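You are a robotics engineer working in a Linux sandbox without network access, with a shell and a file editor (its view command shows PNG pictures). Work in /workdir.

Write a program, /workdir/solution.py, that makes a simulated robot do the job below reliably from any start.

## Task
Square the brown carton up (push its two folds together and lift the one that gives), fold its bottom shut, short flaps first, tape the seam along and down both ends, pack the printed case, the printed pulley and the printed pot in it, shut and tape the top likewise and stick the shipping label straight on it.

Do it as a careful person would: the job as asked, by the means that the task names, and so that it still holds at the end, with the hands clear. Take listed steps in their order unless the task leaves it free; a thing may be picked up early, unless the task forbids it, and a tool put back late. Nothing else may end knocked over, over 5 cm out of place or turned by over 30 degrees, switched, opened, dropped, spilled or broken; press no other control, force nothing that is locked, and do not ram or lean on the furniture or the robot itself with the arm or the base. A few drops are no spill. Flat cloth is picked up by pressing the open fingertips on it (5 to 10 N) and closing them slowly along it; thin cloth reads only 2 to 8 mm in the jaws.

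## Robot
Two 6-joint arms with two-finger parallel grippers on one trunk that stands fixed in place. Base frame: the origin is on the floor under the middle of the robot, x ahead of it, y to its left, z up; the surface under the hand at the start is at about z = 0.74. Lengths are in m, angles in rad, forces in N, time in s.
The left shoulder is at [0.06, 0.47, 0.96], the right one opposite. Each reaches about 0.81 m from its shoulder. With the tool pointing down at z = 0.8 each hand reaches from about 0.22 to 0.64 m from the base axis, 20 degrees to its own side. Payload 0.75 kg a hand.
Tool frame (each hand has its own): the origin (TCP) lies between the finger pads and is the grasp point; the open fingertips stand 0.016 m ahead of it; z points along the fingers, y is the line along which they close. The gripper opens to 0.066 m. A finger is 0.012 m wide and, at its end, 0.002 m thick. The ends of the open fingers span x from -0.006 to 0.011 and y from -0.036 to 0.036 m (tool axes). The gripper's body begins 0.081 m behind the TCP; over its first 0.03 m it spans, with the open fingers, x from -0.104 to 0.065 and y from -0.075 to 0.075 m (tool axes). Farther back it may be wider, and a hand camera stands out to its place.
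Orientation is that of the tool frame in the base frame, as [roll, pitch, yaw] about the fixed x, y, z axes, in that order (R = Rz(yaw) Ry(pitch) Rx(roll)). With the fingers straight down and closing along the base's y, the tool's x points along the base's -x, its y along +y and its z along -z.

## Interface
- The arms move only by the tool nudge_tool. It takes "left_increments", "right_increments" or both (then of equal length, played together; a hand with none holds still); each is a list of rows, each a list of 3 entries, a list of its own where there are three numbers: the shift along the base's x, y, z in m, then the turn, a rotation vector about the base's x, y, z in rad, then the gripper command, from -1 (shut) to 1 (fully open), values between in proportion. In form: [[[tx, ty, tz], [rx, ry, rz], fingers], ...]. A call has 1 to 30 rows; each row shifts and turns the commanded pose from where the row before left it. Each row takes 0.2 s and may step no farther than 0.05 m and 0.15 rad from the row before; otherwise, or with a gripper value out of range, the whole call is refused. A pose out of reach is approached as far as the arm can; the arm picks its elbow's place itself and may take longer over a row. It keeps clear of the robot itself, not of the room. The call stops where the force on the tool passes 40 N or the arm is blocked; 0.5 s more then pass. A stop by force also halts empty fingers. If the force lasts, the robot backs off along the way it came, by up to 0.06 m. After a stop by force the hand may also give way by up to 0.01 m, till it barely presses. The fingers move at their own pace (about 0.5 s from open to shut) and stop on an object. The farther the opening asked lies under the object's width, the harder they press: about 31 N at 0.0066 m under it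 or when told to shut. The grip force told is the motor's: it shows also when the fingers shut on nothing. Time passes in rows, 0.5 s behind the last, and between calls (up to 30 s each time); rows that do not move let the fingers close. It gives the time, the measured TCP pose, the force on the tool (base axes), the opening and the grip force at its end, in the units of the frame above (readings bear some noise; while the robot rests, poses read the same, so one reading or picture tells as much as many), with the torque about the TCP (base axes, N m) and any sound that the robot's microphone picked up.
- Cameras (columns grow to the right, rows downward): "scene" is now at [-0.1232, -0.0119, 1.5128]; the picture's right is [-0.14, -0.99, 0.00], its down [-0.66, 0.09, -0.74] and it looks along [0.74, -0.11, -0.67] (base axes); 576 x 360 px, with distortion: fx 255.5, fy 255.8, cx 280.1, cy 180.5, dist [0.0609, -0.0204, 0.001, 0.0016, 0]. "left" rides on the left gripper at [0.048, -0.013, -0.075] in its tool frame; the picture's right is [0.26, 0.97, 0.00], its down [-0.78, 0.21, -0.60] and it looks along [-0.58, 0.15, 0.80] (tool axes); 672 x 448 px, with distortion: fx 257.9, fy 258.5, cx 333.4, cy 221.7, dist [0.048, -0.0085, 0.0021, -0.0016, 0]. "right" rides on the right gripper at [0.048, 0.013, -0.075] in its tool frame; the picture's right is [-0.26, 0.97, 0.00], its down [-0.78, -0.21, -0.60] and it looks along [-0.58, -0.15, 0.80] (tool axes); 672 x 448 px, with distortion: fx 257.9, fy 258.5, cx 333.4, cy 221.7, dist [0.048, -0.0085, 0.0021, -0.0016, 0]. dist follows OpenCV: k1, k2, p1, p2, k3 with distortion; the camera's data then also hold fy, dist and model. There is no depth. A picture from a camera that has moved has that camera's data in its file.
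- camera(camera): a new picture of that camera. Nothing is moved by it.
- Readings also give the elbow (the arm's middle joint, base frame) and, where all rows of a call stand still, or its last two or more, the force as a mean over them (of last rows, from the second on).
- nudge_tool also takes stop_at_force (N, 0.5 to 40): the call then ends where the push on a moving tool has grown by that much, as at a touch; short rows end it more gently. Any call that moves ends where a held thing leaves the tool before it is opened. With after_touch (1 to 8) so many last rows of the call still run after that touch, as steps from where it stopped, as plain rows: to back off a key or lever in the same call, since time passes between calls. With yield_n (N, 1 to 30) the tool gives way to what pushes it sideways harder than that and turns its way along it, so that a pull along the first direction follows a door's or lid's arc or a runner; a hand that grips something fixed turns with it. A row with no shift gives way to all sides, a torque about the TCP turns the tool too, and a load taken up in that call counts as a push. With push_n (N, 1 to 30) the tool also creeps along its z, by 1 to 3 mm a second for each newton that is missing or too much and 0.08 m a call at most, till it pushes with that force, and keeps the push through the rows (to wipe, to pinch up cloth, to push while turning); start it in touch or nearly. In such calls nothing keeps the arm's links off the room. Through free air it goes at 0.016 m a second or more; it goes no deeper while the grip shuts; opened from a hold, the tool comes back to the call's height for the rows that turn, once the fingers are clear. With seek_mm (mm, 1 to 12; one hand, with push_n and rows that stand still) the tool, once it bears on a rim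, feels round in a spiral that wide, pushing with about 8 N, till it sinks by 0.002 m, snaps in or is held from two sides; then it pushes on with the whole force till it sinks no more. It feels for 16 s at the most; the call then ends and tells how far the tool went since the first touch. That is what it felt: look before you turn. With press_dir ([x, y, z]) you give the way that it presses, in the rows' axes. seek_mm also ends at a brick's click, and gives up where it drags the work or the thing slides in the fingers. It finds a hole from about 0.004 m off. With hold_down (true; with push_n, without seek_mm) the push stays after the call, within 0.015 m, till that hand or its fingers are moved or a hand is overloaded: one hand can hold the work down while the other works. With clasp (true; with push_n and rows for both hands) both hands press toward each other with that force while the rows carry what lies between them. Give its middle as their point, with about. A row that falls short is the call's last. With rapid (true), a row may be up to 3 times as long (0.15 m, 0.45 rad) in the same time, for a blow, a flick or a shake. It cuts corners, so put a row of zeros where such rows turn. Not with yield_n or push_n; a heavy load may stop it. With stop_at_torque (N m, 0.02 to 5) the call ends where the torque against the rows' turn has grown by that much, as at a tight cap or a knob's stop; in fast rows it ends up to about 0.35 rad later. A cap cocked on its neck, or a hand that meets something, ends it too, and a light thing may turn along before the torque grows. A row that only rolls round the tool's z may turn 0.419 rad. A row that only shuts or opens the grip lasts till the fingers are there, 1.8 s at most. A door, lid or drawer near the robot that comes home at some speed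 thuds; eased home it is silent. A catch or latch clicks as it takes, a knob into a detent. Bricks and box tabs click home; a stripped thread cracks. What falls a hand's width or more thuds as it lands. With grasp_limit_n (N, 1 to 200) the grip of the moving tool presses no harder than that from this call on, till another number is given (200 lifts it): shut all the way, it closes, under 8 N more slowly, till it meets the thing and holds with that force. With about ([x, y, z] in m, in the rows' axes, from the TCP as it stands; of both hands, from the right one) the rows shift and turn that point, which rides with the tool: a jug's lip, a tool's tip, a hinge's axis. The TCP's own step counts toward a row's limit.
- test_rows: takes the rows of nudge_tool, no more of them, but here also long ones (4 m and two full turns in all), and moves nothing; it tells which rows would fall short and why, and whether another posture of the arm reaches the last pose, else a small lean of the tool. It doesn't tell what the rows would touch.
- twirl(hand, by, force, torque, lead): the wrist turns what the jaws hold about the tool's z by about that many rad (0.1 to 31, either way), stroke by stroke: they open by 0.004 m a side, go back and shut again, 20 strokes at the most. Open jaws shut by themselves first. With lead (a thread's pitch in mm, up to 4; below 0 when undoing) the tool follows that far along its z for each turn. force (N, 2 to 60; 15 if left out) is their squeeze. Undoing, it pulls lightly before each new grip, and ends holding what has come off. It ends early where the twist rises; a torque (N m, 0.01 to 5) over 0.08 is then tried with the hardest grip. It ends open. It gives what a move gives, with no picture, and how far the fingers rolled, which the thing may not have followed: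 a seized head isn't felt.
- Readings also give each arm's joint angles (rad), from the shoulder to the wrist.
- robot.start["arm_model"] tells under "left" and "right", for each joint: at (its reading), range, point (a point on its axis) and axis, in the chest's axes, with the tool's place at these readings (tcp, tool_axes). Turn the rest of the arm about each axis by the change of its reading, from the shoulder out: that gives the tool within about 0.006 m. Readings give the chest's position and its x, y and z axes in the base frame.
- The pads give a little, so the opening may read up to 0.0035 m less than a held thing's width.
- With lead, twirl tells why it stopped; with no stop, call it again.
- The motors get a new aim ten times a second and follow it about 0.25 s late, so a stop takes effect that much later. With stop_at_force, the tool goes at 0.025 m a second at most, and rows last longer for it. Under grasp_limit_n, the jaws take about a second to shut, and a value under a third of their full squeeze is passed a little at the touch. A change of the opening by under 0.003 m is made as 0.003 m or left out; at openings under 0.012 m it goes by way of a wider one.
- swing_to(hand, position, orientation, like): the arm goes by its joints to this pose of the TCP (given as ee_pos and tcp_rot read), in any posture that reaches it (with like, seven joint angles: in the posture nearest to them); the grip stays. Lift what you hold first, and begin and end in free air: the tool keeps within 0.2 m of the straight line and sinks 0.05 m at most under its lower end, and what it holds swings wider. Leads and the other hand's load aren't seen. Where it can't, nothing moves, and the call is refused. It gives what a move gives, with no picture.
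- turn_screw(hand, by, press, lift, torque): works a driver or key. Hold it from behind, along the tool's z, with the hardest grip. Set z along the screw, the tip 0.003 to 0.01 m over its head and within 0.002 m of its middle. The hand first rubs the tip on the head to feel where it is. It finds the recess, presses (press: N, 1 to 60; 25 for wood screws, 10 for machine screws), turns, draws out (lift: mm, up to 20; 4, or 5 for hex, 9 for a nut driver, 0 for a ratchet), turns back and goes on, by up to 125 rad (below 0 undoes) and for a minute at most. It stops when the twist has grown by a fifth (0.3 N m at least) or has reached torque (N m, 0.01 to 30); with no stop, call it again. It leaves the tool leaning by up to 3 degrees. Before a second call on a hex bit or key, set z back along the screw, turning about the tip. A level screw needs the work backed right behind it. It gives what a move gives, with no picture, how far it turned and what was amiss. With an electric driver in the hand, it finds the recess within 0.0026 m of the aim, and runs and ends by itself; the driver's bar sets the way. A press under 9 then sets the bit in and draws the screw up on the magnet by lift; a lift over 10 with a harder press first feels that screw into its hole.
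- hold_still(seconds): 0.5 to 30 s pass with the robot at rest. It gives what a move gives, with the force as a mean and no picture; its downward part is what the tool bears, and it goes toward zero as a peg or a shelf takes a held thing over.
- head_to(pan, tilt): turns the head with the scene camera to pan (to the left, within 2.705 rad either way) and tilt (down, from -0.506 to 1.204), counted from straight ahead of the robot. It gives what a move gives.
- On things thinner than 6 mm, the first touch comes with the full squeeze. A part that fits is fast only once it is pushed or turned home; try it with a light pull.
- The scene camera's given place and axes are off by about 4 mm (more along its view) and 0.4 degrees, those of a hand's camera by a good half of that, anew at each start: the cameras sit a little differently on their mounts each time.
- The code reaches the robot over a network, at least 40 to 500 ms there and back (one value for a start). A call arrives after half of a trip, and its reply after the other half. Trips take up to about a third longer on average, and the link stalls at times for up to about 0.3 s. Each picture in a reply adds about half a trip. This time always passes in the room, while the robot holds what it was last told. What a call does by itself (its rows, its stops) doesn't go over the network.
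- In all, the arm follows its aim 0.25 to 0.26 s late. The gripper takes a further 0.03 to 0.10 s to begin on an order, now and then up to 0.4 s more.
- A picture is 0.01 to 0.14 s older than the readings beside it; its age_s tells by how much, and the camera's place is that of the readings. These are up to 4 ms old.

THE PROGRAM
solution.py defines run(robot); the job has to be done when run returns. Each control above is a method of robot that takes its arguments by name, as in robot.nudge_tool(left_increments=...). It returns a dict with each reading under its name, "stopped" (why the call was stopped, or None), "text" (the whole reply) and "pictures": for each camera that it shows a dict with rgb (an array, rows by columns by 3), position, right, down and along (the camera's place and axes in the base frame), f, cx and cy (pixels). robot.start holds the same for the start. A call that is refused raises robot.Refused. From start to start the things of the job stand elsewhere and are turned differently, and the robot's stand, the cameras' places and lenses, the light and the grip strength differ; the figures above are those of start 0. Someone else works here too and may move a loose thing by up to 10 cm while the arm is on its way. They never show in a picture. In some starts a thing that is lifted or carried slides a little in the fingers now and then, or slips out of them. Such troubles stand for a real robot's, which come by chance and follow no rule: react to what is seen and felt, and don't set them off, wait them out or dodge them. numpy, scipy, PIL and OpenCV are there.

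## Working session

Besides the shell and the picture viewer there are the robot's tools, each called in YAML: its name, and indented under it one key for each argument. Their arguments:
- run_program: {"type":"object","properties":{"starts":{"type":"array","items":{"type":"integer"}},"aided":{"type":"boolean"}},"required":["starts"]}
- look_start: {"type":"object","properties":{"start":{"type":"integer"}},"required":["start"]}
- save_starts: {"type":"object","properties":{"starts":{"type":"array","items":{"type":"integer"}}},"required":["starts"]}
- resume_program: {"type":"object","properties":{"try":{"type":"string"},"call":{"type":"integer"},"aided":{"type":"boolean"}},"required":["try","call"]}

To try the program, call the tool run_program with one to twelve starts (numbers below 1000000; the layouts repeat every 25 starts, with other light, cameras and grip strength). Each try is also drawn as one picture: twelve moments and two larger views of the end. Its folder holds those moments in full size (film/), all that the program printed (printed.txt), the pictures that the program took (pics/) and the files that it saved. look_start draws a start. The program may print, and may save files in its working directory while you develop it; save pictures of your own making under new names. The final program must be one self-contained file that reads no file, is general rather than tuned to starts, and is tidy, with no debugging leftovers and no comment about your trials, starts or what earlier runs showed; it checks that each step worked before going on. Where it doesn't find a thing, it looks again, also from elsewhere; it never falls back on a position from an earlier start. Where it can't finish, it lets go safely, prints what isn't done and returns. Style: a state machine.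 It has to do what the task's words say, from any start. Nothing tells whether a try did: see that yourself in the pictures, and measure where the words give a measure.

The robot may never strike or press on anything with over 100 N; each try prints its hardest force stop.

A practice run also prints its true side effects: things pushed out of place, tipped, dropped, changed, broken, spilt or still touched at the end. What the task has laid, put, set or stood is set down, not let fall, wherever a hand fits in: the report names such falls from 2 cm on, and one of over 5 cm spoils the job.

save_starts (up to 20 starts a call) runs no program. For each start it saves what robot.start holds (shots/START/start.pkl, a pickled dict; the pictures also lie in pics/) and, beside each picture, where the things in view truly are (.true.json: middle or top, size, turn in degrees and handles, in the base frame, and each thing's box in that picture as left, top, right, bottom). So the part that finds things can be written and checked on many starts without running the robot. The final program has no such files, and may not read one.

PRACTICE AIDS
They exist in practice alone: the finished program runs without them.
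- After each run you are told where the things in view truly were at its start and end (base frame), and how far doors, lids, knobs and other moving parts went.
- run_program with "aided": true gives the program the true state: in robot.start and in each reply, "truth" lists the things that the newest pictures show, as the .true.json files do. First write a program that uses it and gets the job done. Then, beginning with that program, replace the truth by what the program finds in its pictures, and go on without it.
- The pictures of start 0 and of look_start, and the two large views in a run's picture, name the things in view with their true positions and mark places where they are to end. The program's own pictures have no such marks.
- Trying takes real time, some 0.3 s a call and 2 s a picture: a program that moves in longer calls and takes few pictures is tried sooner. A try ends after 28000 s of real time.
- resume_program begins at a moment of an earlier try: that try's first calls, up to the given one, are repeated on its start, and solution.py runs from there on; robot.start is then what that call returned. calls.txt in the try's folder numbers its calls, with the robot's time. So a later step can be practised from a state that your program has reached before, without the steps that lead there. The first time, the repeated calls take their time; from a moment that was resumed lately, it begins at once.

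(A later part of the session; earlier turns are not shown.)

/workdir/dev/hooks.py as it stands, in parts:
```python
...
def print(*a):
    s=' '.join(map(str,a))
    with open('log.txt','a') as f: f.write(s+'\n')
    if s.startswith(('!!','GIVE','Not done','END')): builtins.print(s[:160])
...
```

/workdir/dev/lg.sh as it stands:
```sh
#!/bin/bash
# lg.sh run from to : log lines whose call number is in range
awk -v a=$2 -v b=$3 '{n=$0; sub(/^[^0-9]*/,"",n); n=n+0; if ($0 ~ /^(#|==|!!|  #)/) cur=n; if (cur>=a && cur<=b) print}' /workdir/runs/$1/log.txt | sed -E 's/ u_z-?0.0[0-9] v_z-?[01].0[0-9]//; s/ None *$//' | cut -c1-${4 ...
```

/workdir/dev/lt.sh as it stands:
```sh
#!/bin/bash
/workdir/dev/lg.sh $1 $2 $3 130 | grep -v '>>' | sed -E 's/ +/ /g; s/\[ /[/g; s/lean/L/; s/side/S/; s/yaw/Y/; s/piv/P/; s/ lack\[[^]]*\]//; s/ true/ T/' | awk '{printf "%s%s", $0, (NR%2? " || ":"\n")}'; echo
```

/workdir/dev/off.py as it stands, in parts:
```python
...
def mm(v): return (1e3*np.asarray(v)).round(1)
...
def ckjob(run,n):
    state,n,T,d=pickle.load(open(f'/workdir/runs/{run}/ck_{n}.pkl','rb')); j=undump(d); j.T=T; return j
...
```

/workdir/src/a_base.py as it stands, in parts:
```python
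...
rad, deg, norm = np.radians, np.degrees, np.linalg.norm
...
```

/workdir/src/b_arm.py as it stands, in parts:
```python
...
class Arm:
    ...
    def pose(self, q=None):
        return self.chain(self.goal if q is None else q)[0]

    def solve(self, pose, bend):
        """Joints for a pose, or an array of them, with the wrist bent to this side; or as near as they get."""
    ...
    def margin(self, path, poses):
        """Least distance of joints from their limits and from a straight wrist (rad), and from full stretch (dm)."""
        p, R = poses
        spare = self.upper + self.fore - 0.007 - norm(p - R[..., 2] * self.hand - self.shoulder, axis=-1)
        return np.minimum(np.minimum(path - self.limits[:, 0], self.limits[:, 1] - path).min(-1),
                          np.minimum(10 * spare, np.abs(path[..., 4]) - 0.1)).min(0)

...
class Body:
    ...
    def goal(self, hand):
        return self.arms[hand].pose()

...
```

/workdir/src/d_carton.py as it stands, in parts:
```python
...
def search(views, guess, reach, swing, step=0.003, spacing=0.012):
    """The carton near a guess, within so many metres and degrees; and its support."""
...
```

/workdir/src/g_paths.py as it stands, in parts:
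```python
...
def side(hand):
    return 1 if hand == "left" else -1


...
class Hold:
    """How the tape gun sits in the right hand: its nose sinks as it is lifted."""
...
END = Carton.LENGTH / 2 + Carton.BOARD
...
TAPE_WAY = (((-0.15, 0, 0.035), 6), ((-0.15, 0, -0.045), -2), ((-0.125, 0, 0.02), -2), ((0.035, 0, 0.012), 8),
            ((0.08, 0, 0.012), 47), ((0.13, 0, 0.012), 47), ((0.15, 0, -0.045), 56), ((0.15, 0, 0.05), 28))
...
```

```bash
cd /workdir; cat dev/off.py; cat src/f_room.py
```

```text
import glob,pickle,sys,time,os
for f in sorted(glob.glob('/workdir/src/*.py')): exec(compile(open(f).read(),f,'exec'))
np.set_printoptions(precision=2,suppress=True,linewidth=200)
def mm(v): return (1e3*np.asarray(v)).round(1)
MODEL=pickle.load(open('/workdir/shots/0/start.pkl','rb'))['arm_model']
def mkarms():
    A={h:Arm(h,MODEL[h],vec(0,0,0.96)) for h in HANDS}
    for a in A.values(): a.goal=a.q=np.zeros(6)
    return A
def loadview(f,arms=None):
    d=pickle.load(open(f,'rb')); v=View(d['pic'],d.get('gains',1.0)); v.T=d['T']; v.truth={t['name'].replace('brown carton ',''):t for t in d['truth'] or []}; v.file=f; v.reply=d['r']
    h={'l':'left','r':'right','s':'scene'}[f[-5]]
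    if h!='scene':
        a=(arms or mkarms())[h]; v.joints=np.array(d['r'][h+'_joint angles'])[Arm.JOINTS]*a.signs
    if 'pose' in d: v.p,v.R=d['pose']
    return h,v
def hsv(v): return cv2.cvtColor(v.rgb,cv2.COLOR_RGB2HSV)
def true_carton(T,seen=None):
    """centre, R, shear"""
    S={k:v for k,v in T.items() if seen is None or k in seen}
    th=S['left wall']['now'] if 'left wall' in S else 180-S['back wall']['now'] if 'back wall' in S else S['right wall']['now'] if 'right wall' in S else 90
    e=vec(np.cos(rad(th)),0,np.sin(rad(th))); P=[];Q=[];D=[];E=[]; f=-0.075*e
    M={'front':(f,0.0505,-X),'back':(f+0.15*e,0.0505,X),'left':(f+0.075*e-0.11*X,0.0465,e),'right':(f+0.075*e+0.11*X,0.0465,-e)}
    for s_,(p,hv,ax) in M.items():
        for n,sg in (('bottom',-1),('top',1)):
            t=S.get(f'{s_} {n} flap')
            if t: P.append(p+sg*hv*Y); Q.append(t['pivot']); D.append(-sg*ax); E.append(t['axis'])
    if len(P)<2: return None
    for n in ('left wall','back wall'):
        if n in S: D.append(-Y); E.append(S[n]['axis'])
    P,Q,D,E=map(np.array,(P,Q,D,E))
    R=Rotation.align_vectors(np.vstack([Q-Q.mean(0),0.05*E]),np.vstack([P-P.mean(0),0.05*D]))[0].as_matrix()
    return Q.mean(0)-R@P.mean(0),R,th
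def overlay(v,c,scale=3,box=None,im=None):
    pts,_=c.edges(0.006); pts=pts[~c.hides(pts,v.p)]
    if im is None: im=cv2.resize(v.rgb,None,fx=scale,fy=scale,interpolation=cv2.INTER_CUBIC)
    for p in (v.project(pts)+0.5)*scale-0.5: cv2.circle(im,(int(round(p[0])),int(round(p[1]))),1,(0,255,255),-1)
    return im if box is None else im[box[1]*scale:box[3]*scale,box[0]*scale:box[2]*scale]
class FakeRobot:
    start=pickle.load(open('/workdir/shots/0/start.pkl','rb'))
def layout_job(k):
    L=pickle.load(open('/workdir/dev/L.pkl','rb'))[k]; T=L['T']; j=Job(FakeRobot()); c,R,th=true_carton(T)
    j.carton=Carton(c,bearing(R[:,0]),0,2); j.room.front,back=L['lim']; j.room.put("leaflet", vec(back + 0.1, 0, 0), 0, (0.2, 1.2), 1.0)
    g=L['gun'] or (vec(0.42,-0.34,0.769),0.0)
    if 'red tape gun' in T: g=vec(*T['red tape gun']['centre']),rad(T['red tape gun']['yaw'])
    t=T['shipping label']; G=globals(); old=G['find_gun'],G['find_part'],G['find_feeder']
    G['find_gun']=lambda v:g; G['find_part']=lambda v,n,f=0.749:(vec(*T['printed '+n]['centre'][:2],f),rad(T['printed '+n]['yaw'])); G['find_feeder']=lambda v:(vec(*t['centre']),rad(t['yaw']+90),1)
    j.note_things(None); G['find_gun'],G['find_part'],G['find_feeder']=old
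    for h in HANDS: j.body.arms[h].goal=j.body.arms[h].resting()
    return j
def undump(o):
    if isinstance(o,tuple) and len(o)==3 and isinstance(o[0],str) and o[0]=='obj':
        x=object.__new__(globals()[o[1]]); x.__dict__.update(undump(o[2])); return x
    if isinstance(o,dict): return {k:undump(v) for k,v in o.items()}
    if isinstance(o,(list,tuple)): return type(o)(undump(v) for v in o)
    return o
def ckjob(run,n):
    state,n,T,d=pickle.load(open(f'/workdir/runs/{run}/ck_{n}.pkl','rb')); j=undump(d); j.T=T; return j
def true_gun(G):
    c=vec(*G['centre']); d=vec(*G['handles'][0])-c
    R1=Rotation.align_vectors([unit(d),0.01*unit(np.cross(d,Z+0.1*X))],[unit([-0.094,-0.016,0]),0.01*Y])[0].as_matrix()
    C=Rotation.from_rotvec(np.outer(rad(np.arange(-180,180,0.5)),unit(d))).as_matrix()@R1
    e=np.abs(deg(np.arccos(np.clip(C[:,2,2],-1,1)))-G['tilt'])+np.abs(deg(wrap(np.arctan2(C[:,1,0],C[:,0,0])-rad(G['yaw']))))*np.hypot(C[:,0,0],C[:,1,0])*2
    return c,C[e.argmin()],e.min()


# ---------------------------------------------------------------- room to move

def corners(xs, ys, zs):
    return np.array(list(itertools.product(xs, ys, zs)), float)


# Points on the open gripper, in the tool's axes: fingers, rail, camera, motor and wrist.
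GRIPPER = np.vstack([corners([0.004], [-0.034, 0.034], [0.016]),
                     corners([-0.009, 0.02], [-0.045, 0.045], [-0.022]),
                     corners([-0.022, 0.022], [-0.075, 0, 0.075], [-0.081, -0.125]),
                     corners([0.065], [-0.025, 0.025], [-0.067, -0.09]),
                     corners([-0.104], [-0.024, 0.024], [-0.105, -0.14]),
                     corners([-0.035, 0.035], [-0.035, 0.035], [-0.17, -0.23])])


class Room:
    """The things to keep clear of, as upright boxes."""

    def __init__(self):
        self.boxes = {}
        self.front = 0.0            # x of the table's front edge
        self.put("trunk", vec(-0.025, 0, 0), 0, (0.4, 1.2), 0.833)

    def put(self, name, middle, yaw, size, top):
        self.boxes[name] = vec(*middle[:2], 0), about_z(yaw), vec(size[0] / 2, size[1] / 2, top)

    def beside(self, carton):
        """This room with the standing carton in it."""
        room = Room()
        room.boxes = dict(self.boxes)
        room.put("carton", carton.centre, carton.yaw, (0.227, 0.157), carton.top)
        return room

    def covers(self, name, point):
        middle, R, half = self.boxes[name]
        return (np.abs((point - middle) @ R) < half)[:2].all()

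    def clearance(self, points, shifts=np.zeros(3), but=()):
        """Least distance of the points from the boxes (up to 5 cm), for each shift of the points."""
        least = np.full(shifts.shape[:-1], 0.05)
        for name, (middle, R, half) in self.boxes.items():
            low = points[points[:, 2] < half[2] + 0.05]
            if name not in but and len(low):
                out = np.abs((low - middle) @ R + (shifts @ R)[..., None, :]) - half
                least = np.minimum(least, np.maximum(np.maximum(out[..., 0], out[..., 1]), out[..., 2]).min(-1))
        return least


def gripper_points(poses):
    return np.vstack([p + GRIPPER @ R.T for p, R in poses])
```

```bash
cd /workdir; cat > /tmp/t.py <<'E'
exec(open('/workdir/dev/off.py').read())
for run,n in (('130_start28',578),('130_start30',549)):
    j=ckjob(run,n); a=j.body.arms['right']; K=j.carton
    print(run,K.centre,deg(K.yaw),j.hold.pivot,mm(j.hold.roller),mm(Hold().roller),a.goal,a.limits.T)
    for st in TAPE_WAY+(((END+0.032,0,-0.014),56),((END+0.032,0,-0.049),56)):
        for h in (j.hold,Hold()):
            p=h.pose(K,*st); q=a.solve(p,np.sign(a.goal[4])); print(st,q,'%.2f'%a.margin(q[None],(p[0][None],p[1][None])),end=' | ')
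        print()
E
OMP_NUM_THREADS=1 python3 /tmp/t.py; sed -n '/^== #86 /,/^== #174 /p' runs/130_start30/log.txt | cut -c1-200 | head -70
```

```text
130_start28 [0.35 0.02 0.79] -28.36783646091649 53.08105244364306 [138.3  34.8 157.8] [126.7  34.  157.3] [ 1.66  0.83  0.64 -0.88  1.43  0.37] [[-3.05 -1.82  0.03 -3.05 -1.83 -3.05]
 [ 3.05  1.22  3.11  3.05  2.2   3.05]]
((-0.15, 0, 0.035), 6) [ 0.72  0.53  0.83  0.13  1.14 -0.41] 0.23 | ((-0.15, 0, 0.035), 6) [ 0.71  0.45  0.99  0.15  1.04 -0.44] 0.41 | 
((-0.15, 0, -0.045), -2) [ 0.63  0.59  1.    0.34  0.99 -0.55] 0.41 | ((-0.15, 0, -0.045), -2) [ 0.61  0.53  1.14  0.38  0.91 -0.6 ] 0.59 | 
((-0.125, 0, 0.02), -2) [ 0.67  0.56  0.83  0.28  1.17 -0.43] 0.23 | ((-0.125, 0, 0.02), -2) [ 0.66  0.48  0.99  0.31  1.07 -0.47] 0.41 | 
((0.035, 0, 0.012), 8) [ 1.13  0.38  1.15 -0.19  0.98  0.06] 0.61 | ((0.035, 0, 0.012), 8) [ 1.13  0.32  1.28 -0.2   0.9   0.08] 0.79 | 
((0.08, 0, 0.012), 47) [ 1.65  0.79  0.77 -1.01  1.4   0.36] 0.18 | ((0.08, 0, 0.012), 47) [ 1.66  0.7   0.95 -1.04  1.34  0.45] 0.36 | 
((0.13, 0, 0.012), 47) [ 1.72  0.95  0.48 -1.01  1.53  0.28] -0.10 | ((0.13, 0, 0.012), 47) [ 1.73  0.87  0.64 -1.02  1.48  0.36] 0.08 | 
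((0.15, 0, -0.045), 56) [ 1.8   1.12  0.48 -1.14  1.56  0.38] -0.27 | ((0.15, 0, -0.045), 56) [ 1.81  1.13  0.48 -1.15  1.55  0.39] -0.10 | 
((0.15, 0, 0.05), 28) [ 1.6   0.76  0.48 -0.7   1.49  0.25] -0.06 | ((0.15, 0, 0.05), 28) [ 1.61  0.65  0.7  -0.72  1.4   0.33] 0.12 | 
((0.14550000000000002, 0, -0.014), 56) [ 1.8   1.07  0.48 -1.14  1.58  0.33] -0.28 | ((0.14550000000000002, 0, -0.014), 56) [ 1.8   1.07  0.48 -1.15  1.57  0.34] -0.11 | 
((0.14550000000000002, 0, -0.049), 56) [ 1.8   1.13  0.48 -1.14  1.56  0.38] -0.24 | ((0.14550000000000002, 0, -0.049), 56) [ 1.8   1.13  0.48 -1.15  1.54  0.39] -0.06 | 
130_start30 [0.35 0.02 0.79] -31.207929235012017 47.13526400360622 [151.8  33.7 133.3] [126.7  34.  157.3] [ 1.66  0.83  0.7  -0.94  1.3   0.44] [[-3.05 -1.82  0.03 -3.05 -1.83 -3.05]
 [ 3.05  1.22  3.11  3.05  2.2   3.05]]
((-0.15, 0, 0.035), 6) [ 0.73  0.44  1.05  0.14  0.91 -0.39] 0.47 | ((-0.15, 0, 0.035), 6) [ 0.73  0.42  1.03  0.11  1.02 -0.36] 0.45 | 
((-0.15, 0, -0.045), -2) [ 0.64  0.52  1.19  0.41  0.77 -0.58] 0.67 | ((-0.15, 0, -0.045), -2) [ 0.63  0.5   1.19  0.34  0.87 -0.53] 0.66 | 
((-0.125, 0, 0.02), -2) [ 0.68  0.47  1.06  0.32  0.93 -0.43] 0.48 | ((-0.125, 0, 0.02), -2) [ 0.68  0.45  1.04  0.27  1.03 -0.4 ] 0.46 | 
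((0.035, 0, 0.012), 8) [ 1.15  0.37  1.24 -0.27  0.82  0.18] 0.72 | ((0.035, 0, 0.012), 8) [ 1.16  0.35  1.22 -0.25  0.93  0.16] 0.71 | 
((0.08, 0, 0.012), 47) [ 1.64  0.82  0.76 -1.06  1.32  0.4 ] 0.17 | ((0.08, 0, 0.012), 47) [ 1.65  0.83  0.71 -1.02  1.44  0.38] 0.13 | 
((0.13, 0, 0.012), 47) [ 1.7   0.98  0.48 -1.05  1.45  0.33] -0.12 | ((0.13, 0, 0.012), 47) [ 1.72  0.96  0.48 -1.02  1.55  0.32] -0.16 | 
((0.15, 0, -0.045), 56) [ 1.78  1.14  0.48 -1.18  1.48  0.41] -0.32 | ((0.15, 0, -0.045), 56) [ 1.79  1.13  0.48 -1.15  1.58  0.4 ] -0.36 | 
((0.15, 0, 0.05), 28) [ 1.59  0.79  0.48 -0.75  1.4   0.31] -0.04 | ((0.15, 0, 0.05), 28) [ 1.61  0.78  0.48 -0.73  1.5   0.3 ] -0.08 | 
((0.14550000000000002, 0, -0.014), 56) [ 1.77  1.09  0.48 -1.18  1.49  0.36] -0.33 | ((0.14550000000000002, 0, -0.014), 56) [ 1.79  1.08  0.48 -1.15  1.59  0.36] -0.37 | 
((0.14550000000000002, 0, -0.049), 56) [ 1.77  1.15  0.48 -1.18  1.47  0.41] -0.29 | ((0.14550000000000002, 0, -0.049), 56) [ 1.79  1.14  0.48 -1.15  1.57  0.41] -0.33 | 
== #86 t=160 place_open
#86 goal C[365 -32]y-26s74 0.675  T:[368 -30 867] y-30 s90 u_z0.00 v_z-1.00
== #86 t=160 fold_short
#93 check 0.933  T:[370 -37 867] y-25 s75 u_z-0.00 v_z-1.00
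#94 2 l:lag[-6 -3  7] F[-8 12  3] r:lag[ 9 -7  9] F[-10 -12  -1]  T:[368 -37 866] y-25 s75 u_z-0.00 v_z-1.00 B?/22/-4/-4
#95 4 l:lag[ 1 -5 27] F[-4  0 23] r:lag[ 8  3 27] F[ 8  1 23]  T:[370 -33 867] y-25 s76 u_z-0.00 v_z-1.00 B?/60/-21/-22
  #96>> stopped in row 3 (left hand): the force on the tool passed its limit at 45 N (the readings are from after the stop); the commanded pose is now the measured one
!! FAILED 96 fold_short an arm was stopped: stopped in row 3 (left hand): the force on the tool passed its limit at 45 N (the readings are from after the stop); the commanded pose is now the measured 
== #96 t=179 recover
== #105 t=197 take_stock
#106 feeder [ 551 -138  815] 0.888 None 
#107 see C[359 -19]y-25s81 0.483 
#107 see C[359 -19]y-25s81 0.486 
== #107 t=197 place_open
#107 goal C[360 -60]y-25s81 1 
#113 check 0.965  T:[359 -23 866] y-23 s80 u_z-0.00 v_z-1.00 B34/34/-13/-11
!! FAILED 115 place_open the flap is not in the fingers
== #115 t=215 recover
== #122 t=227 take_stock
#123 feeder [ 551 -138  815] 0.939 None 
#124 see C[360 -19]y-25s81 0.479 
#124 see C[360 -19]y-25s81 0.48 
== #124 t=227 place_open
#124 goal C[360 -60]y-25s81 1 
#128 check 0.971  T:[359 -23 866] y-23 s80 u_z-0.00 v_z-1.00 B34/34/-13/-11
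!! FAILED 130 place_open the flap is not in the fingers
== #130 t=244 recover
== #137 t=256 take_stock
#138 feeder [ 551 -135  815] 0.93 None 
#139 see C[359 -19]y-25s81 0.474 
#139 see C[359 -19]y-25s81 0.475 
== #139 t=256 place_open
#139 goal C[359 -19]y-25s81 0.416 
== #139 t=256 fold_short
#144 check 0.961  T:[360 -23 867] y-23 s80 u_z0.00 v_z-1.00 B34/34/-13/-11
#145 2 l:lag[ 0 -1  1] F[-4 11 -3] r:lag[-2  0  3] F[-16 -13  -4]  T:[360 -24 866] y-23 s80 u_z0.00 v_z-1.00 B34/34/-13/-11
#146 4 l:lag[ 3 -3 18] F[-1 -1 22] r:lag[ 1  2 21] F[ 8  4 22]  T:[361 -22 866] y-23 s80 u_z0.00 v_z-1.00 B70/68/-23/-21
  #147>> stopped in row 3 (left hand): the force on the tool passed its limit at 49 N (the readings are from after the stop); the commanded pose is now the measured one
!! FAILED 147 fold_short an arm was stopped: stopped in row 3 (left hand): the force on the tool passed its limit at 49 N (the readings are from after the stop); the commanded pose is now the measured
== #147 t=278 recover
== #156 t=296 take_stock
#157 feeder [ 551 -135  815] 1.06 None 
#158 see C[354 -14]y-25s86 0.463  T:[352 -18 866] y-28 s90 u_z0.00 v_z-1.00 B?/?/-13/-11
#158 see C[354 -14]y-25s86 0.463  T:[352 -18 866] y-28 s90 u_z0.00 v_z-1.00 B?/?/-13/-11
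== #158 t=296 place_open
#158 goal C[354 -14]y-25s86 0.448  T:[352 -18 866] y-28 s90 u_z0.00 v_z-1.00 B?/?/-13/-11
== #158 t=296 fold_short
#164 check 0.97  T:[352 -18 866] y-22 s81 u_z0.00 v_z-1.00 B38/38/-13/-11
#165 2 l:lag[ 0 -1  0] F[-3 10 -1] r:lag[0 0 5] F[-14 -13  -4]  T:[351 -18 866] y-22 s81 u_z0.00 v_z-1.00 B38/38/-13/-11
#166 4 l:lag[ 4 -2 16] F[-1 -1 21] r:lag[ 3  4 18] F[ 9  4 19]  T:[353 -17 866] y-22 s82 u_z0.00 v_z-1.00 B73/71/-21/-18
#167 6 l:lag[ 8 -1  7] F[ 2 -2  5] r:lag[ 3  4 15] F[4 2 8]  T:[357 -18 866] y-22 s88 u_z0.00 v_z-1.00 B124/118/-13/-11
#168 0.0083 0.0075 l:lag[ 2 -1  1] F[ 2 -3  9] r:lag[2 1 5] F[ 7  6 10]  T:[354 -19 866] y-22 s87 u_z0.00 v_z-1.00 B172/172/-13/-11
#173 see C[352 -14]y-25s92 0.41 
== #173 t=332 fold_long
#177 check 0.954  T:[352 -19 866] y-22 s87 u_z-0.00 v_z-1.00 B107/107/-13/-11
#179 far l:lag[6 4 3] F[-1 14  0] r:lag[-2  1 -2] F[-5 -9  0]  T:[355 -16 866] y-24 s87 u_z-0.00 v_z-1.00 B103/102/6/49
#180 far l:lag[-5 -2  2] F[-3 -6 21] r:lag[-2  1 -2] F[-3 -6  0]  T:[354  -7 866] y-25 s88 u_z-0.00 v_z-1.00 B95/95/-1/90
#183 near l:lag[-4 -1  2] F[-2  6 19] r:lag[-1 -2 -2] F[ -8 -14   1]  T:[354  -6 866] y-25 s88 u_z-0.00 v_z-1.00 B95/96/42/90
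#184 near l:lag[-4 -2  2] F[-3 -2 18] r:lag[-2  1  1] F[ 5  5 23]  T:[354  -6 866] y-25 s88 u_z-0.00 v_z-1.00 B95/96/90/90
#187 both l:lag[-5  3  1] F[-5  4 31] r:lag[-2  0  1] F[ 1  0 22]  T:[354  -8 866] y-25 s88 u_z0.00 v_z-1.00 B98/95/91/90
#189 held l:lag[-8  0  2] F[-4 -1 26] r:lag[ 0  0 -1] F[-6  0 -9]  T:[352 -11 866] y-25 s88 u_z-0.00 v_z-1.00 B95/95/90/90
#190 seam C[353 -11]y-25s92 0.358  T:[352 -11 866] y-25 s88 u_z-0.00 v_z-1.00 B95/95/90/90
== #190 t=361 take_gun
#193 gun [ 24 -11   0] 18.9 [0.454, -0.332, 0.769] 19 None 
#195 gun [-1 -1  0] 18.9 [0.454, -0.332, 0.769] 19 None 
#197 gun width 0.0235 12.1 None 
== #207 t=396 aim_gun
#208 [-150   35] at[-149    0   42] lack[-1  0 -4] st0 true[-159  -23   41] lean8 side4 yaw1 piv48 M-0.04 w21.8
#209 [-150   35] at[-150    2   28] lack[-1 -1  0] st0 true[-160  -19   28] lean8 side4 yaw1 piv48 M0.22 w21.8
#210 sight [  0 -25   5] 4.86 0.612 None 
```

```bash
cd /workdir; dev/lt.sh 130_start28 176 216; echo; dev/lt.sh 130_start27 462 490; echo; dev/lt.sh 130_start28 803 842 | cut -c1-260
```

```text
#176 sight [0 0 0] 0 0.624 || #177 [18 12] at[17 1 13] st-0 T[18 1 10] L9 S0 Y1 P48 M-0.00 w21.8
#178 [28 12] at[29 0 13] st-0 T[27 0 9] L9 S0 Y2 P48 rip M-0.02 w21.8 || #179 sight [0 0 0] 0 0.629
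== #179 t=296 tape_second_half || #183 [38 12] at[39 0 10] st-0 T[38 -1 10] L9 S0 Y-1 P48 rip M-0.03 w21.8
#184 [48 12] at[47 -1 10] st-0 T[53 -4 10] L18 S1 Y1 P48 M-0.32 w21.8 || #185 [58 12] at[58 0 7] st-0 T[57 -5 11] L34 S2 Y-0 P46 rip M-0.51 w23.1
#186 [68 12] at[68 3 7] st-0 T[71 -9 12] L46 S6 Y2 P45 M-0.92 w23.5 || #187 [78 12] at[79 1 6] st-0 T[80 -15 13] L49 S8 Y3 P44 rip M-0.94 w23.8
#188 [90 12] at[92 -1 3] st-0 T[89 -20 14] L50 S9 Y2 P43 M-0.75 w23.8 || #189 [97 12] at[97 -1 3] st-0 T[95 -20 14] L50 S9 Y2 P43 M-0.77 w23.8
#190 [104 12] at[104 1 3] st-0 T[102 -20 14] L50 S10 Y3 P43 M-0.83 w24.1 || #191 [111 12] at[126 -4 -14] st-0 T[172 -17 -36] L31 S3 Y-4 P45 snap M0.33 w22.8
#192 [146 -14] at[143 6 -10] st0 T[156 -4 -16] L53 S1 Y-4 P44 M0.56 w22.8 || #193 [146 -14] at[144 3 -10] st0 T[157 -4 -16] L54 S0 Y-4 P45 M0.52 w22.8
#194 [143 -14] at[142 2 -20] st0 T[154 -6 -25] L55 S1 Y-4 P45 M0.29 w22.8 || #195 [140 -14] at[139 2 -16] st0 T[151 -6 -22] L54 S1 Y-3 P45 M0.25 w22.8
#196 [136 -14] at[137 0 -15] st0 T[150 -9 -21] L54 S1 Y-3 P44 M0.30 w22.8 || #197 [134 -14] at[133 1 -15] st0 T[146 -9 -21] L54 S1 Y-3 P44 M0.25 w22.8
#198 [130 -14] at[131 0 -15] st0 T[143 -10 -21] L54 S1 Y-3 P44 M0.29 w22.8 || #199 [128 -14] at[127 0 -13] st0 T[140 -9 -20] L54 S1 Y-3 P44 M0.52 w22.8
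#200 [125 -14] at[124 -1 -14] st0 T[136 -10 -18] L55 S1 Y-4 P44 M0.33 w22.8 || #201 [122 -14] at[122 0 -13] st0 T[133 -10 -18] L55 S1 Y-4 P44 M0.38 w22.8
#202 [119 -14] at[117 -1 -14] st0 T[128 -9 -19] L55 S1 Y-4 P44 M0.36 w22.8 || #203 [116 -14] at[116 0 -15] st0 T[128 -8 -22] L54 S1 Y-3 P45 M0.36 w22.8
#204 [113 -14] at[113 -1 -14] st0 T[125 -8 -20] L54 S1 Y-3 P45 M0.36 w22.8 || #205 [110 -14] at[111 0 -14] st0 T[123 -8 -20] L54 S1 Y-3 P45 M0.41 w22.8
#206 [107 -14] at[110 1 -15] st0 T[124 -9 -21] L54 S1 Y-3 P44 M0.53 w22.8 || #207 [104 -14] at[109 0 -15] st0 T[123 -10 -21] L53 S0 Y-4 P44 M0.76 w23.1
#208 [101 -14] at[105 1 -16] st0 T[126 -14 -26] L51 S-2 Y-8 P42 M0.88 w23.5 || #209 [112 -23] at[106 0 -17] st0 T[126 -16 -28] L51 S-2 Y-9 P41 M0.73 w23.5
#210 [112 -32] at[105 1 -27] st0 T[126 -16 -39] L51 S-2 Y-9 P41 M0.33 w23.5 || #211 [112 -41] at[109 0 -39] st0 T[129 -16 -49] L52 S-2 Y-9 P41 M0.36 w23.5
#212 [112 -49] at[111 0 -48] st0 T[130 -15 -58] L52 S-2 Y-9 P42 M0.32 w23.1 || #213 [140 -49] at[141 -1 -49] st0 T[158 -17 -58] L52 S-2 Y-9 P41 M0.37 w23.1
#215 off goal[144 0 52] read[139 3 51] T[164 -13 47] L25 S3 Y-8 P42 C[-2 -2]y-0 M0.19 w22.8 || == #215 t=345 put_gun


#462 [125 -14] at[128 0 -15] st0 T[124 6 -10] L58 S-1 Y-1 P47 M0.53 w21.6 || #463 [122 -14] at[128 0 -16] st0 T[125 6 -11] L57 S-1 Y-1 P47 M0.72 w21.6
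#464 [119 -14] at[124 0 -15] st0 T[124 8 -15] L55 S-2 Y-1 P47 rip M0.89 w22.1 || #465 [120 -23] at[122 1 -19] st0 T[125 8 -21] L54 S-2 Y-1 P47 rip M0.84 w22.1
#466 [120 -32] at[122 1 -30] st0 T[125 5 -32] L54 S-2 Y-2 P46 M0.86 w22.1 || #467 [120 -41] at[122 0 -40] st0 T[125 4 -44] L53 S-2 Y-3 P45 rip M0.84 w22.4
#468 [120 -49] at[120 0 -49] st0 T[125 3 -53] L53 S-2 Y-3 P45 M0.83 w22.4 || #469 [149 -49] at[138 -2 -43] st0 T[142 0 -48] L55 S-1 Y-4 P45 snap rip M0.44 w22.4
#471 off goal[144 0 52] read[142 4 53] T[157 6 48] L26 S1 Y-3 P45 C[-1 3]y0 snap rip snap M0.19 w22.4 || == #471 t=739 put_gun
!! FAILED 483 put_gun an arm was stopped: stopped in row 4 (right hand): the force on the tool passed its limit at 40 N (the readi || == #483 t=765 recover
== #484 t=770 put_gun || 

#803 sight [0 1 0] 0.541 0.588 || == #803 t=1285 tape_second_half
#807 [38 12] at[39 -1 10] st-1 T[43 2 10] L9 S0 Y1 P50 M-0.00 w21.8 || #808 [48 12] at[50 0 10] st-1 T[60 0 10] L17 S1 Y3 P50 rip M-0.19 w21.8
#809 [58 12] at[58 1 12] st-1 T[70 0 10] L30 S1 Y1 P49 rip M-0.53 w22.1 || #810 [68 12] at[69 1 12] st-1 T[78 1 11] L43 S0 Y0 P49 M-0.71 w23.5
#811 [78 12] at[78 -1 12] st-1 T[87 -2 11] L46 S1 Y1 P49 M-0.83 w23.5 || #812 [90 12] at[91 -1 10] st-1 T[97 -2 12] L47 S1 Y1 P49 rip M-0.55 w23.5
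#813 [97 12] at[98 0 10] st-1 T[102 -1 12] L47 S1 Y1 P49 M-0.59 w23.5 || #814 [104 12] at[107 0 9] st-1 T[113 0 10] L46 S0 Y-0 P49 M-0.22 w23.5
#815 [111 12] at[122 -5 -7] st-1 T[156 1 -26] L35 S-0 Y2 P52 M0.33 w22.4 || #816 [146 -14] at[142 9 -3] st0 T[139 12 -4] L56 S-1 Y2 P52 M0.47 w22.4
#817 [146 -14] at[144 4 -8] st0 T[142 10 -7] L57 S-1 Y2 P52 M0.49 w22.4 || #818 [143 -14] at[142 1 -12] st0 T[143 10 -12] L56 S-1 Y2 P52 M0.42 w22.4
#819 [140 -14] at[141 0 -14] st0 T[142 11 -13] L57 S-1 Y2 P52 M0.30 w22.4 || #820 [136 -14] at[135 0 -18] st0 T[139 13 -18] L56 S-1 Y2 P52 M0.31 w22.4
#821 [134 -14] at[131 -1 -23] st0 T[135 13 -23] L57 S-1 Y2 P52 M0.44 w22.4 || #822 [130 -14] at[128 -1 -18] st0 T[132 12 -18] L57 S0 Y2 P52 M0.53 w22.4
#823 [128 -14] at[128 0 -16] st0 T[132 11 -16] L57 S0 Y2 P51 M0.41 w22.4 || #824 [125 -14] at[125 0 -12] st0 T[128 13 -11] L57 S-0 Y2 P52 M0.35 w22.4
#825 [122 -14] at[121 0 -14] st0 T[126 12 -14] L57 S-0 Y2 P52 M0.34 w22.4 || #826 [119 -14] at[120 0 -15] st0 T[124 12 -15] L57 S-0 Y2 P52 M0.42 w22.4
#827 [116 -14] at[121 0 -15] st0 T[124 12 -14] L57 S-1 Y2 P51 M0.54 w22.4 || #828 [113 -14] at[117 0 -15] st0 T[125 13 -19] L55 S-1 Y3 P52 M0.67 w22.8
#829 [110 -14] at[114 0 -16] st0 T[125 15 -24] L53 S-2 Y2 P52 M0.83 w23.5 || #830 [107 -14] at[112 0 -16] st0 T[125 13 -23] L52 S-2 Y2 P52 rip M0.97 w23.5
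#831 [108 -23] at[109 1 -22] st0 T[125 8 -32] L51 S-6 Y-4 P49 M1.06 w23.8 || #832 [108 -32] at[109 0 -29] st0 T[124 8 -40] L51 S-6 Y-4 P49 rip M0.99 w23.8
#833 [108 -41] at[109 2 -34] st0 T[125 8 -45] L51 S-6 Y-5 P48 M0.81 w23.8 || #834 [108 -49] at[108 0 -47] st0 T[126 7 -59] L50 S-6 Y-5 P48 M0.86 w23.8
#835 [137 -49] at[126 0 -45] st0 T[140 6 -56] L52 S-6 Y-5 P48 snap rip M0.36 w23.8 || !! FAILED 838 tape_second_half an arm was stopped: stopped in row 3 (right hand): the force on the tool passed its limit at 40 N (
== #838 t=1332 recover || == #839 t=1335 put_gun
```

```bash
cd /workdir; python3 - <<'E'
import re,glob
for f in sorted(glob.glob('runs/1[0-3][0-9]_start*/log.txt')):
    L=open(f).read().split('\n'); g=None; out=[]
    for i,l in enumerate(L):
        m=re.search(r' goal C\[\s*(-?\d+)\s+(-?\d+)\]y(-?\d+)s(\d+) ([-\d.]+)',l)
        if m: g=[float(x) for x in m.groups()]
        m=re.search(r' seam C\[\s*(-?\d+)\s+(-?\d+)\]y(-?\d+)s(\d+)',l)
        if m and g:
            s=[float(x) for x in m.groups()]; out.append('%s e%.1f s%d d(%d,%d,%d)'%('B' if len(out)==0 else 'T',g[4],g[3],s[0]-g[0],s[1]-g[1],s[2]-g[2])); g=None
    if out: print(f.split('/')[1],*out,sep=' | ')
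E
```

```text
104_start3 | B e1.0 s76 d(-1,1,-2)
105_start0 | B e1.0 s82 d(-2,2,0)
107_start0 | B e1.0 s80 d(2,4,0) | T e1.0 s89 d(-11,8,-4)
107_start1 | B e1.0 s76 d(4,2,-2)
107_start2 | B e0.6 s82 d(4,-9,-2)
107_start3 | B e1.0 s78 d(-2,2,-3) | T e1.0 s86 d(-3,7,0)
107_start4 | B e0.2 s79 d(4,-4,-1)
107_start5 | B e1.0 s84 d(-2,5,-1) | T e0.5 s89 d(-8,1,-4)
108_start1 | B e0.5 s78 d(7,-2,-3)
108_start4 | B e0.4 s76 d(-2,4,-1) | T e0.3 s89 d(-2,4,-4)
108_start6 | B e1.0 s74 d(-7,-2,-2)
108_start7 | B e0.9 s80 d(-4,5,-2)
109_start1 | B e1.0 s84 d(-1,-3,0)
109_start2 | B e0.6 s86 d(-4,-4,-3)
109_start5 | B e1.0 s90 d(-4,2,-2)
109_start6 | B e0.5 s88 d(-7,-15,-2)
109_start8 | B e0.8 s91 d(1,-9,-1) | T e0.3 s88 d(-6,0,-3)
109_start9 | B e1.0 s90 d(-5,-2,0) | T e1.0 s91 d(-14,7,-4)
112_start10 | B e0.9 s79 d(-3,-3,-2)
112_start11 | B e1.0 s80 d(-4,6,-1)
112_start12 | B e0.7 s74 d(-11,15,-1)
112_start13 | B e1.0 s80 d(-4,12,1)
112_start14 | B e0.9 s78 d(-2,8,-4)
112_start16 | B e1.0 s79 d(-1,4,-1)
117_start17 | B e0.6 s80 d(-3,4,-1)
117_start18 | B e0.5 s84 d(-6,0,1) | T e0.8 s88 d(-12,1,-6)
117_start19 | B e0.8 s82 d(-1,-1,-1)
117_start20 | B e0.7 s76 d(-4,3,-1)
117_start21 | B e1.0 s80 d(0,2,-1)
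117_start22 | B e0.9 s80 d(-1,-1,0) | T e1.0 s88 d(-6,4,-3)
122_start19 | B e0.8 s82 d(-3,0,-1) | T e0.9 s90 d(-8,1,-4)
122_start20 | B e0.9 s81 d(-3,3,-1) | T e1.0 s88 d(-7,4,-2)
122_start21 | B e0.9 s80 d(-5,3,0) | T e0.4 s88 d(-7,-2,-4)
122_start23 | B e1.0 s79 d(6,4,2) | T e0.9 s88 d(1,14,1)
122_start24 | B e0.8 s80 d(-7,6,-1) | T e1.0 s90 d(-7,10,-2)
130_start25 | B e0.9 s78 d(0,4,-2) | T e1.0 s88 d(-7,9,-3)
130_start27 | B e0.7 s78 d(0,1,-2) | T e1.0 s88 d(-4,3,-2)
130_start28 | B e1.0 s78 d(-3,1,-1) | T e0.4 s88 d(-5,3,-2)
130_start29 | B e0.6 s78 d(0,0,0) | T e1.0 s90 d(-5,1,-4)
130_start30 | B e0.4 s86 d(-1,3,0) | T e0.4 s88 d(-17,5,-6)
130_start31 | B e0.6 s76 d(-4,-8,0) | T e0.9 s88 d(-8,-7,-2)
```

```bash
cd /workdir; python3 - <<'E'
import re,glob
for f in sorted(glob.glob('runs/1[1-3][0-9]_start*/log.txt')):
    if not re.match(r'runs/(112|117|122|130)_',f): continue
    L=open(f).read().split('\n'); cur=None
    for l in L:
        if l.startswith('=='):
            if cur: print(f.split('/')[1][:3],f.split('start')[1][:2],' '.join(cur))
            cur=[] if l.endswith('tape_second_half') else None
        elif cur is not None:
            m=re.search(r'#\d+ \[\s*(-?\d+)\s+(-?\d+)\] at.* true\[\s*(-?\d+)\s+(-?\d+)\s+(-?\d+)\] lean(-?\d+) side(-?\d+) yaw(-?\d+) piv(\d+) (.*)M([-\d.]+) w',l)
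            if m:
                a,h,x,y,z,le,s,ya,p,hd,M=m.groups()
                if h=='12' and 55<int(a)<100: cur.append(f"{'r' if 'rip' in hd else ''}{-float(M)*10:.0f}/S{s}" + (f"/P{p}/y{y}" if int(a) in (58,97) else ''))
                if 'snap' in hd and h=='12': cur.append('SNAP')
E
```

```text
117 17 r6/S2/P49/y-1 r10/S1 9/S1 r6/S1 6/S1/P49/y-3
117 17 r5/S2/P49/y0 r9/S1 9/S1 r6/S2 6/S2/P49/y-5
117 17 r7/S1/P52/y-1 r11/S1 10/S1 r8/S1 8/S1/P52/y-1
117 18 r6/S0/P49/y-3 9/S1 r10/S3 7/S3 r7/S3/P48/y-8
117 18 r6/S1/P49/y-2 10/S1 r10/S3 7/S4 r8/S4/P47/y-6
117 18 r6/S1/P50/y3 8/S1 9/S1 r7/S1 8/S1/P49/y-1
117 19 r7/S0/P51/y-1 9/S0 r10/S0 r6/S0 7/S0/P51/y1
117 19 r7/S1/P50/y-1 10/S-0 r11/S0 r8/S-0 9/S-0/P50/y1
117 19 r7/S0/P51/y1 r10/S-0 12/S0 r7/S-0 7/S-0/P51/y1
117 20 r6/S1/P48/y0 r9/S1 9/S1 r6/S1 7/S1/P48/y-2
117 20 r5/S1/P49/y-1 r9/S0 9/S-0 r6/S1 7/S1/P49/y-3
117 20 r7/S-0/P51/y0 r10/S1 11/S1 r6/S1 7/S1/P51/y-5
117 21 r7/S-0/P52/y-5 11/S0 r12/S1 r7/S-0 8/S-0/P52/y-4
117 21 r7/S0/P50/y-4 9/S0 r9/S0 7/S0 r8/S-0/P50/y-4
117 21 r6/S1/P50/y-3 9/S1 r9/S1 7/S1 r7/S1/P50/y-4
117 22 6/S2/P49/y-2 r8/S2 r9/S2 7/S2 r6/S2/P49/y-2
117 22 6/S2/P50/y1 r8/S2 8/S2 r6/S2 7/S2/P49/y-2
122 19 r7/S-0/P50/y-1 r11/S0 11/S1 r7/S0 7/S-0/P50/y-1
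122 19 6/S1/P48/y2 r8/S1 9/S1 r7/S1 7/S1/P48/y1
122 20 r7/S1/P49/y0 r9/S1 10/S2 r6/S2 6/S2/P49/y-5
122 20 4/S1/P50/y5 r8/S1 r8/S1 5/S1 6/S1/P50/y2
122 21 r7/S1/P52/y-4 10/S1 r12/S1 r8/S1 8/S1/P52/y-3
122 21 r6/S-1/P51/y0 9/S-0 9/S-0 r6/S-0 6/S0/P51/y-3
122 23 r7/S1/P49/y-4 9/S1 r10/S1 r7/S1 7/S1/P49/y-3
122 23 r3/S1 6/S1 -3/S1 -5/S1 -5/S1/P52/y2
122 23 r7/S1/P48/y2 10/S2 r10/S2 7/S2 9/S2/P48/y-2
122 24 r7/S-0/P50/y-5 10/S0 r11/S0 8/S1 5/S-0/P50/y-6
122 24 7/S1/P48/y-3 r10/S1 10/S1 r8/S1 9/S1/P48/y-3
130 25 r6/S1/P50/y-2 10/S1 r8/S2 6/S2 6/S1/P49/y-5
130 25 r6/S1/P50/y2 10/S1 r10/S2 7/S2 r8/S1/P49/y-1
130 27 r6/S0/P52/y2 9/S-0 r10/S0 r7/S-0 7/S-0/P52/y1
130 27 6/S2/P46/y1 11/S2 r11/S2 r8/S2 9/S2/P46/y-1
130 28 r5/S2/P46/y-5 9/S6 r9/S8 8/S9 8/S9/P43/y-20 SNAP
130 28 r5/S1/P46/y0 10/S4 r10/S7 8/S7 r9/S7/P43/y-13
130 28 r5/S0/P53/y3 9/S-0 r8/S1 5/S-0 6/S0/P52/y-1
130 28 5/S0/P54/y5 r9/S1 r9/S2 7/S2 7/S2/P52/y-1
130 28 r5/S1/P49/y0 7/S0 8/S1 r6/S1 6/S1/P49/y-1
130 29 7/S-0/P51/y-1 r9/S0 10/S1 r8/S1 8/S1/P51/y-5
130 29 r7/S1/P47/y1 r9/S2 11/S2 r8/S2 8/S2/P46/y-4
130 29 r7/S2/P48/y2 9/S1 10/S1 r9/S1 9/S1/P49/y2
130 30 r5/S1/P48/y-2 7/S0 r10/S1 7/S1 8/S1/P48/y0
130 30 6/S1/P47/y1 r9/S2 10/S2 r7/S2 8/S2/P46/y0
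130 31 7/S2/P46/y-3 r9/S2 10/S2 r8/S2 8/S2/P46/y-3
130 31 r6/S1/P48/y2 7/S1 r8/S1 5/S1 6/S1/P48/y2
```

```bash
cd /workdir; sed -n '/^== #471 /,/^== #505 /p' runs/130_start27/log.txt | cut -c1-220; sed -n 472,486p runs/130_start27/calls.txt | cut -c1-200; grep -c "stopped in" runs/130_start*/log.txt; grep "stopped in" runs/130_start28/log.txt | cut -c1-120
```

```text
== #471 t=739 put_gun
  #483>> stopped in row 4 (right hand): the force on the tool passed its limit at 40 N (the readings are from after the stop); the commanded pose is now the measured one
!! FAILED 483 put_gun an arm was stopped: stopped in row 4 (right hand): the force on the tool passed its limit at 40 N (the readings are from after the stop); the commanded pose is now the measured one
== #483 t=765 recover
== #484 t=770 put_gun
== #499 t=799 check_tape
#504 see C[436 -77]y-31s90 0.436 
#505 feeder [ 668 -228  815] 1.49 None 
#505 tape [12 12 12 11 11 10] 0.163 21 [19 17 17 17 16 16] 
== #505 t=808 place_shut
472 740.5 s nudge_tool
473 741.4 s nudge_tool
474 745.7 s nudge_tool
475 752.4 s nudge_tool
476 755.5 s nudge_tool
477 757.0 s nudge_tool
478 758.1 s nudge_tool
479 759.2 s nudge_tool
480 760.3 s nudge_tool
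481 761.8 s nudge_tool
482 763.5 s nudge_tool
483 765.3 s nudge_tool
484 770.0 s nudge_tool
485 771.3 s nudge_tool
486 772.2 s nudge_tool
runs/130_start25/log.txt:0
runs/130_start27/log.txt:2
runs/130_start28/log.txt:6
runs/130_start29/log.txt:0
runs/130_start30/log.txt:4
runs/130_start31/log.txt:0
  #836>> stopped in row 6 (right hand): the force on the tool passed its limit at 40 N (the readings are from after the 
  #837>> stopped in row 8 (right hand): the force on the tool passed its limit at 40 N (the readings are from after the 
  #838>> stopped in row 3 (right hand): the force on the tool passed its limit at 40 N (the readings are from after the 
!! FAILED 838 tape_second_half an arm was stopped: stopped in row 3 (right hand): the force on the tool passed its limit
  #844>> stopped in row 3 (right hand): the force on the tool passed its limit at 40 N (the readings are from after the 
  #845>> stopped in row 4 (right hand): the force on the tool passed its limit at 40 N (the readings are from after the 
```

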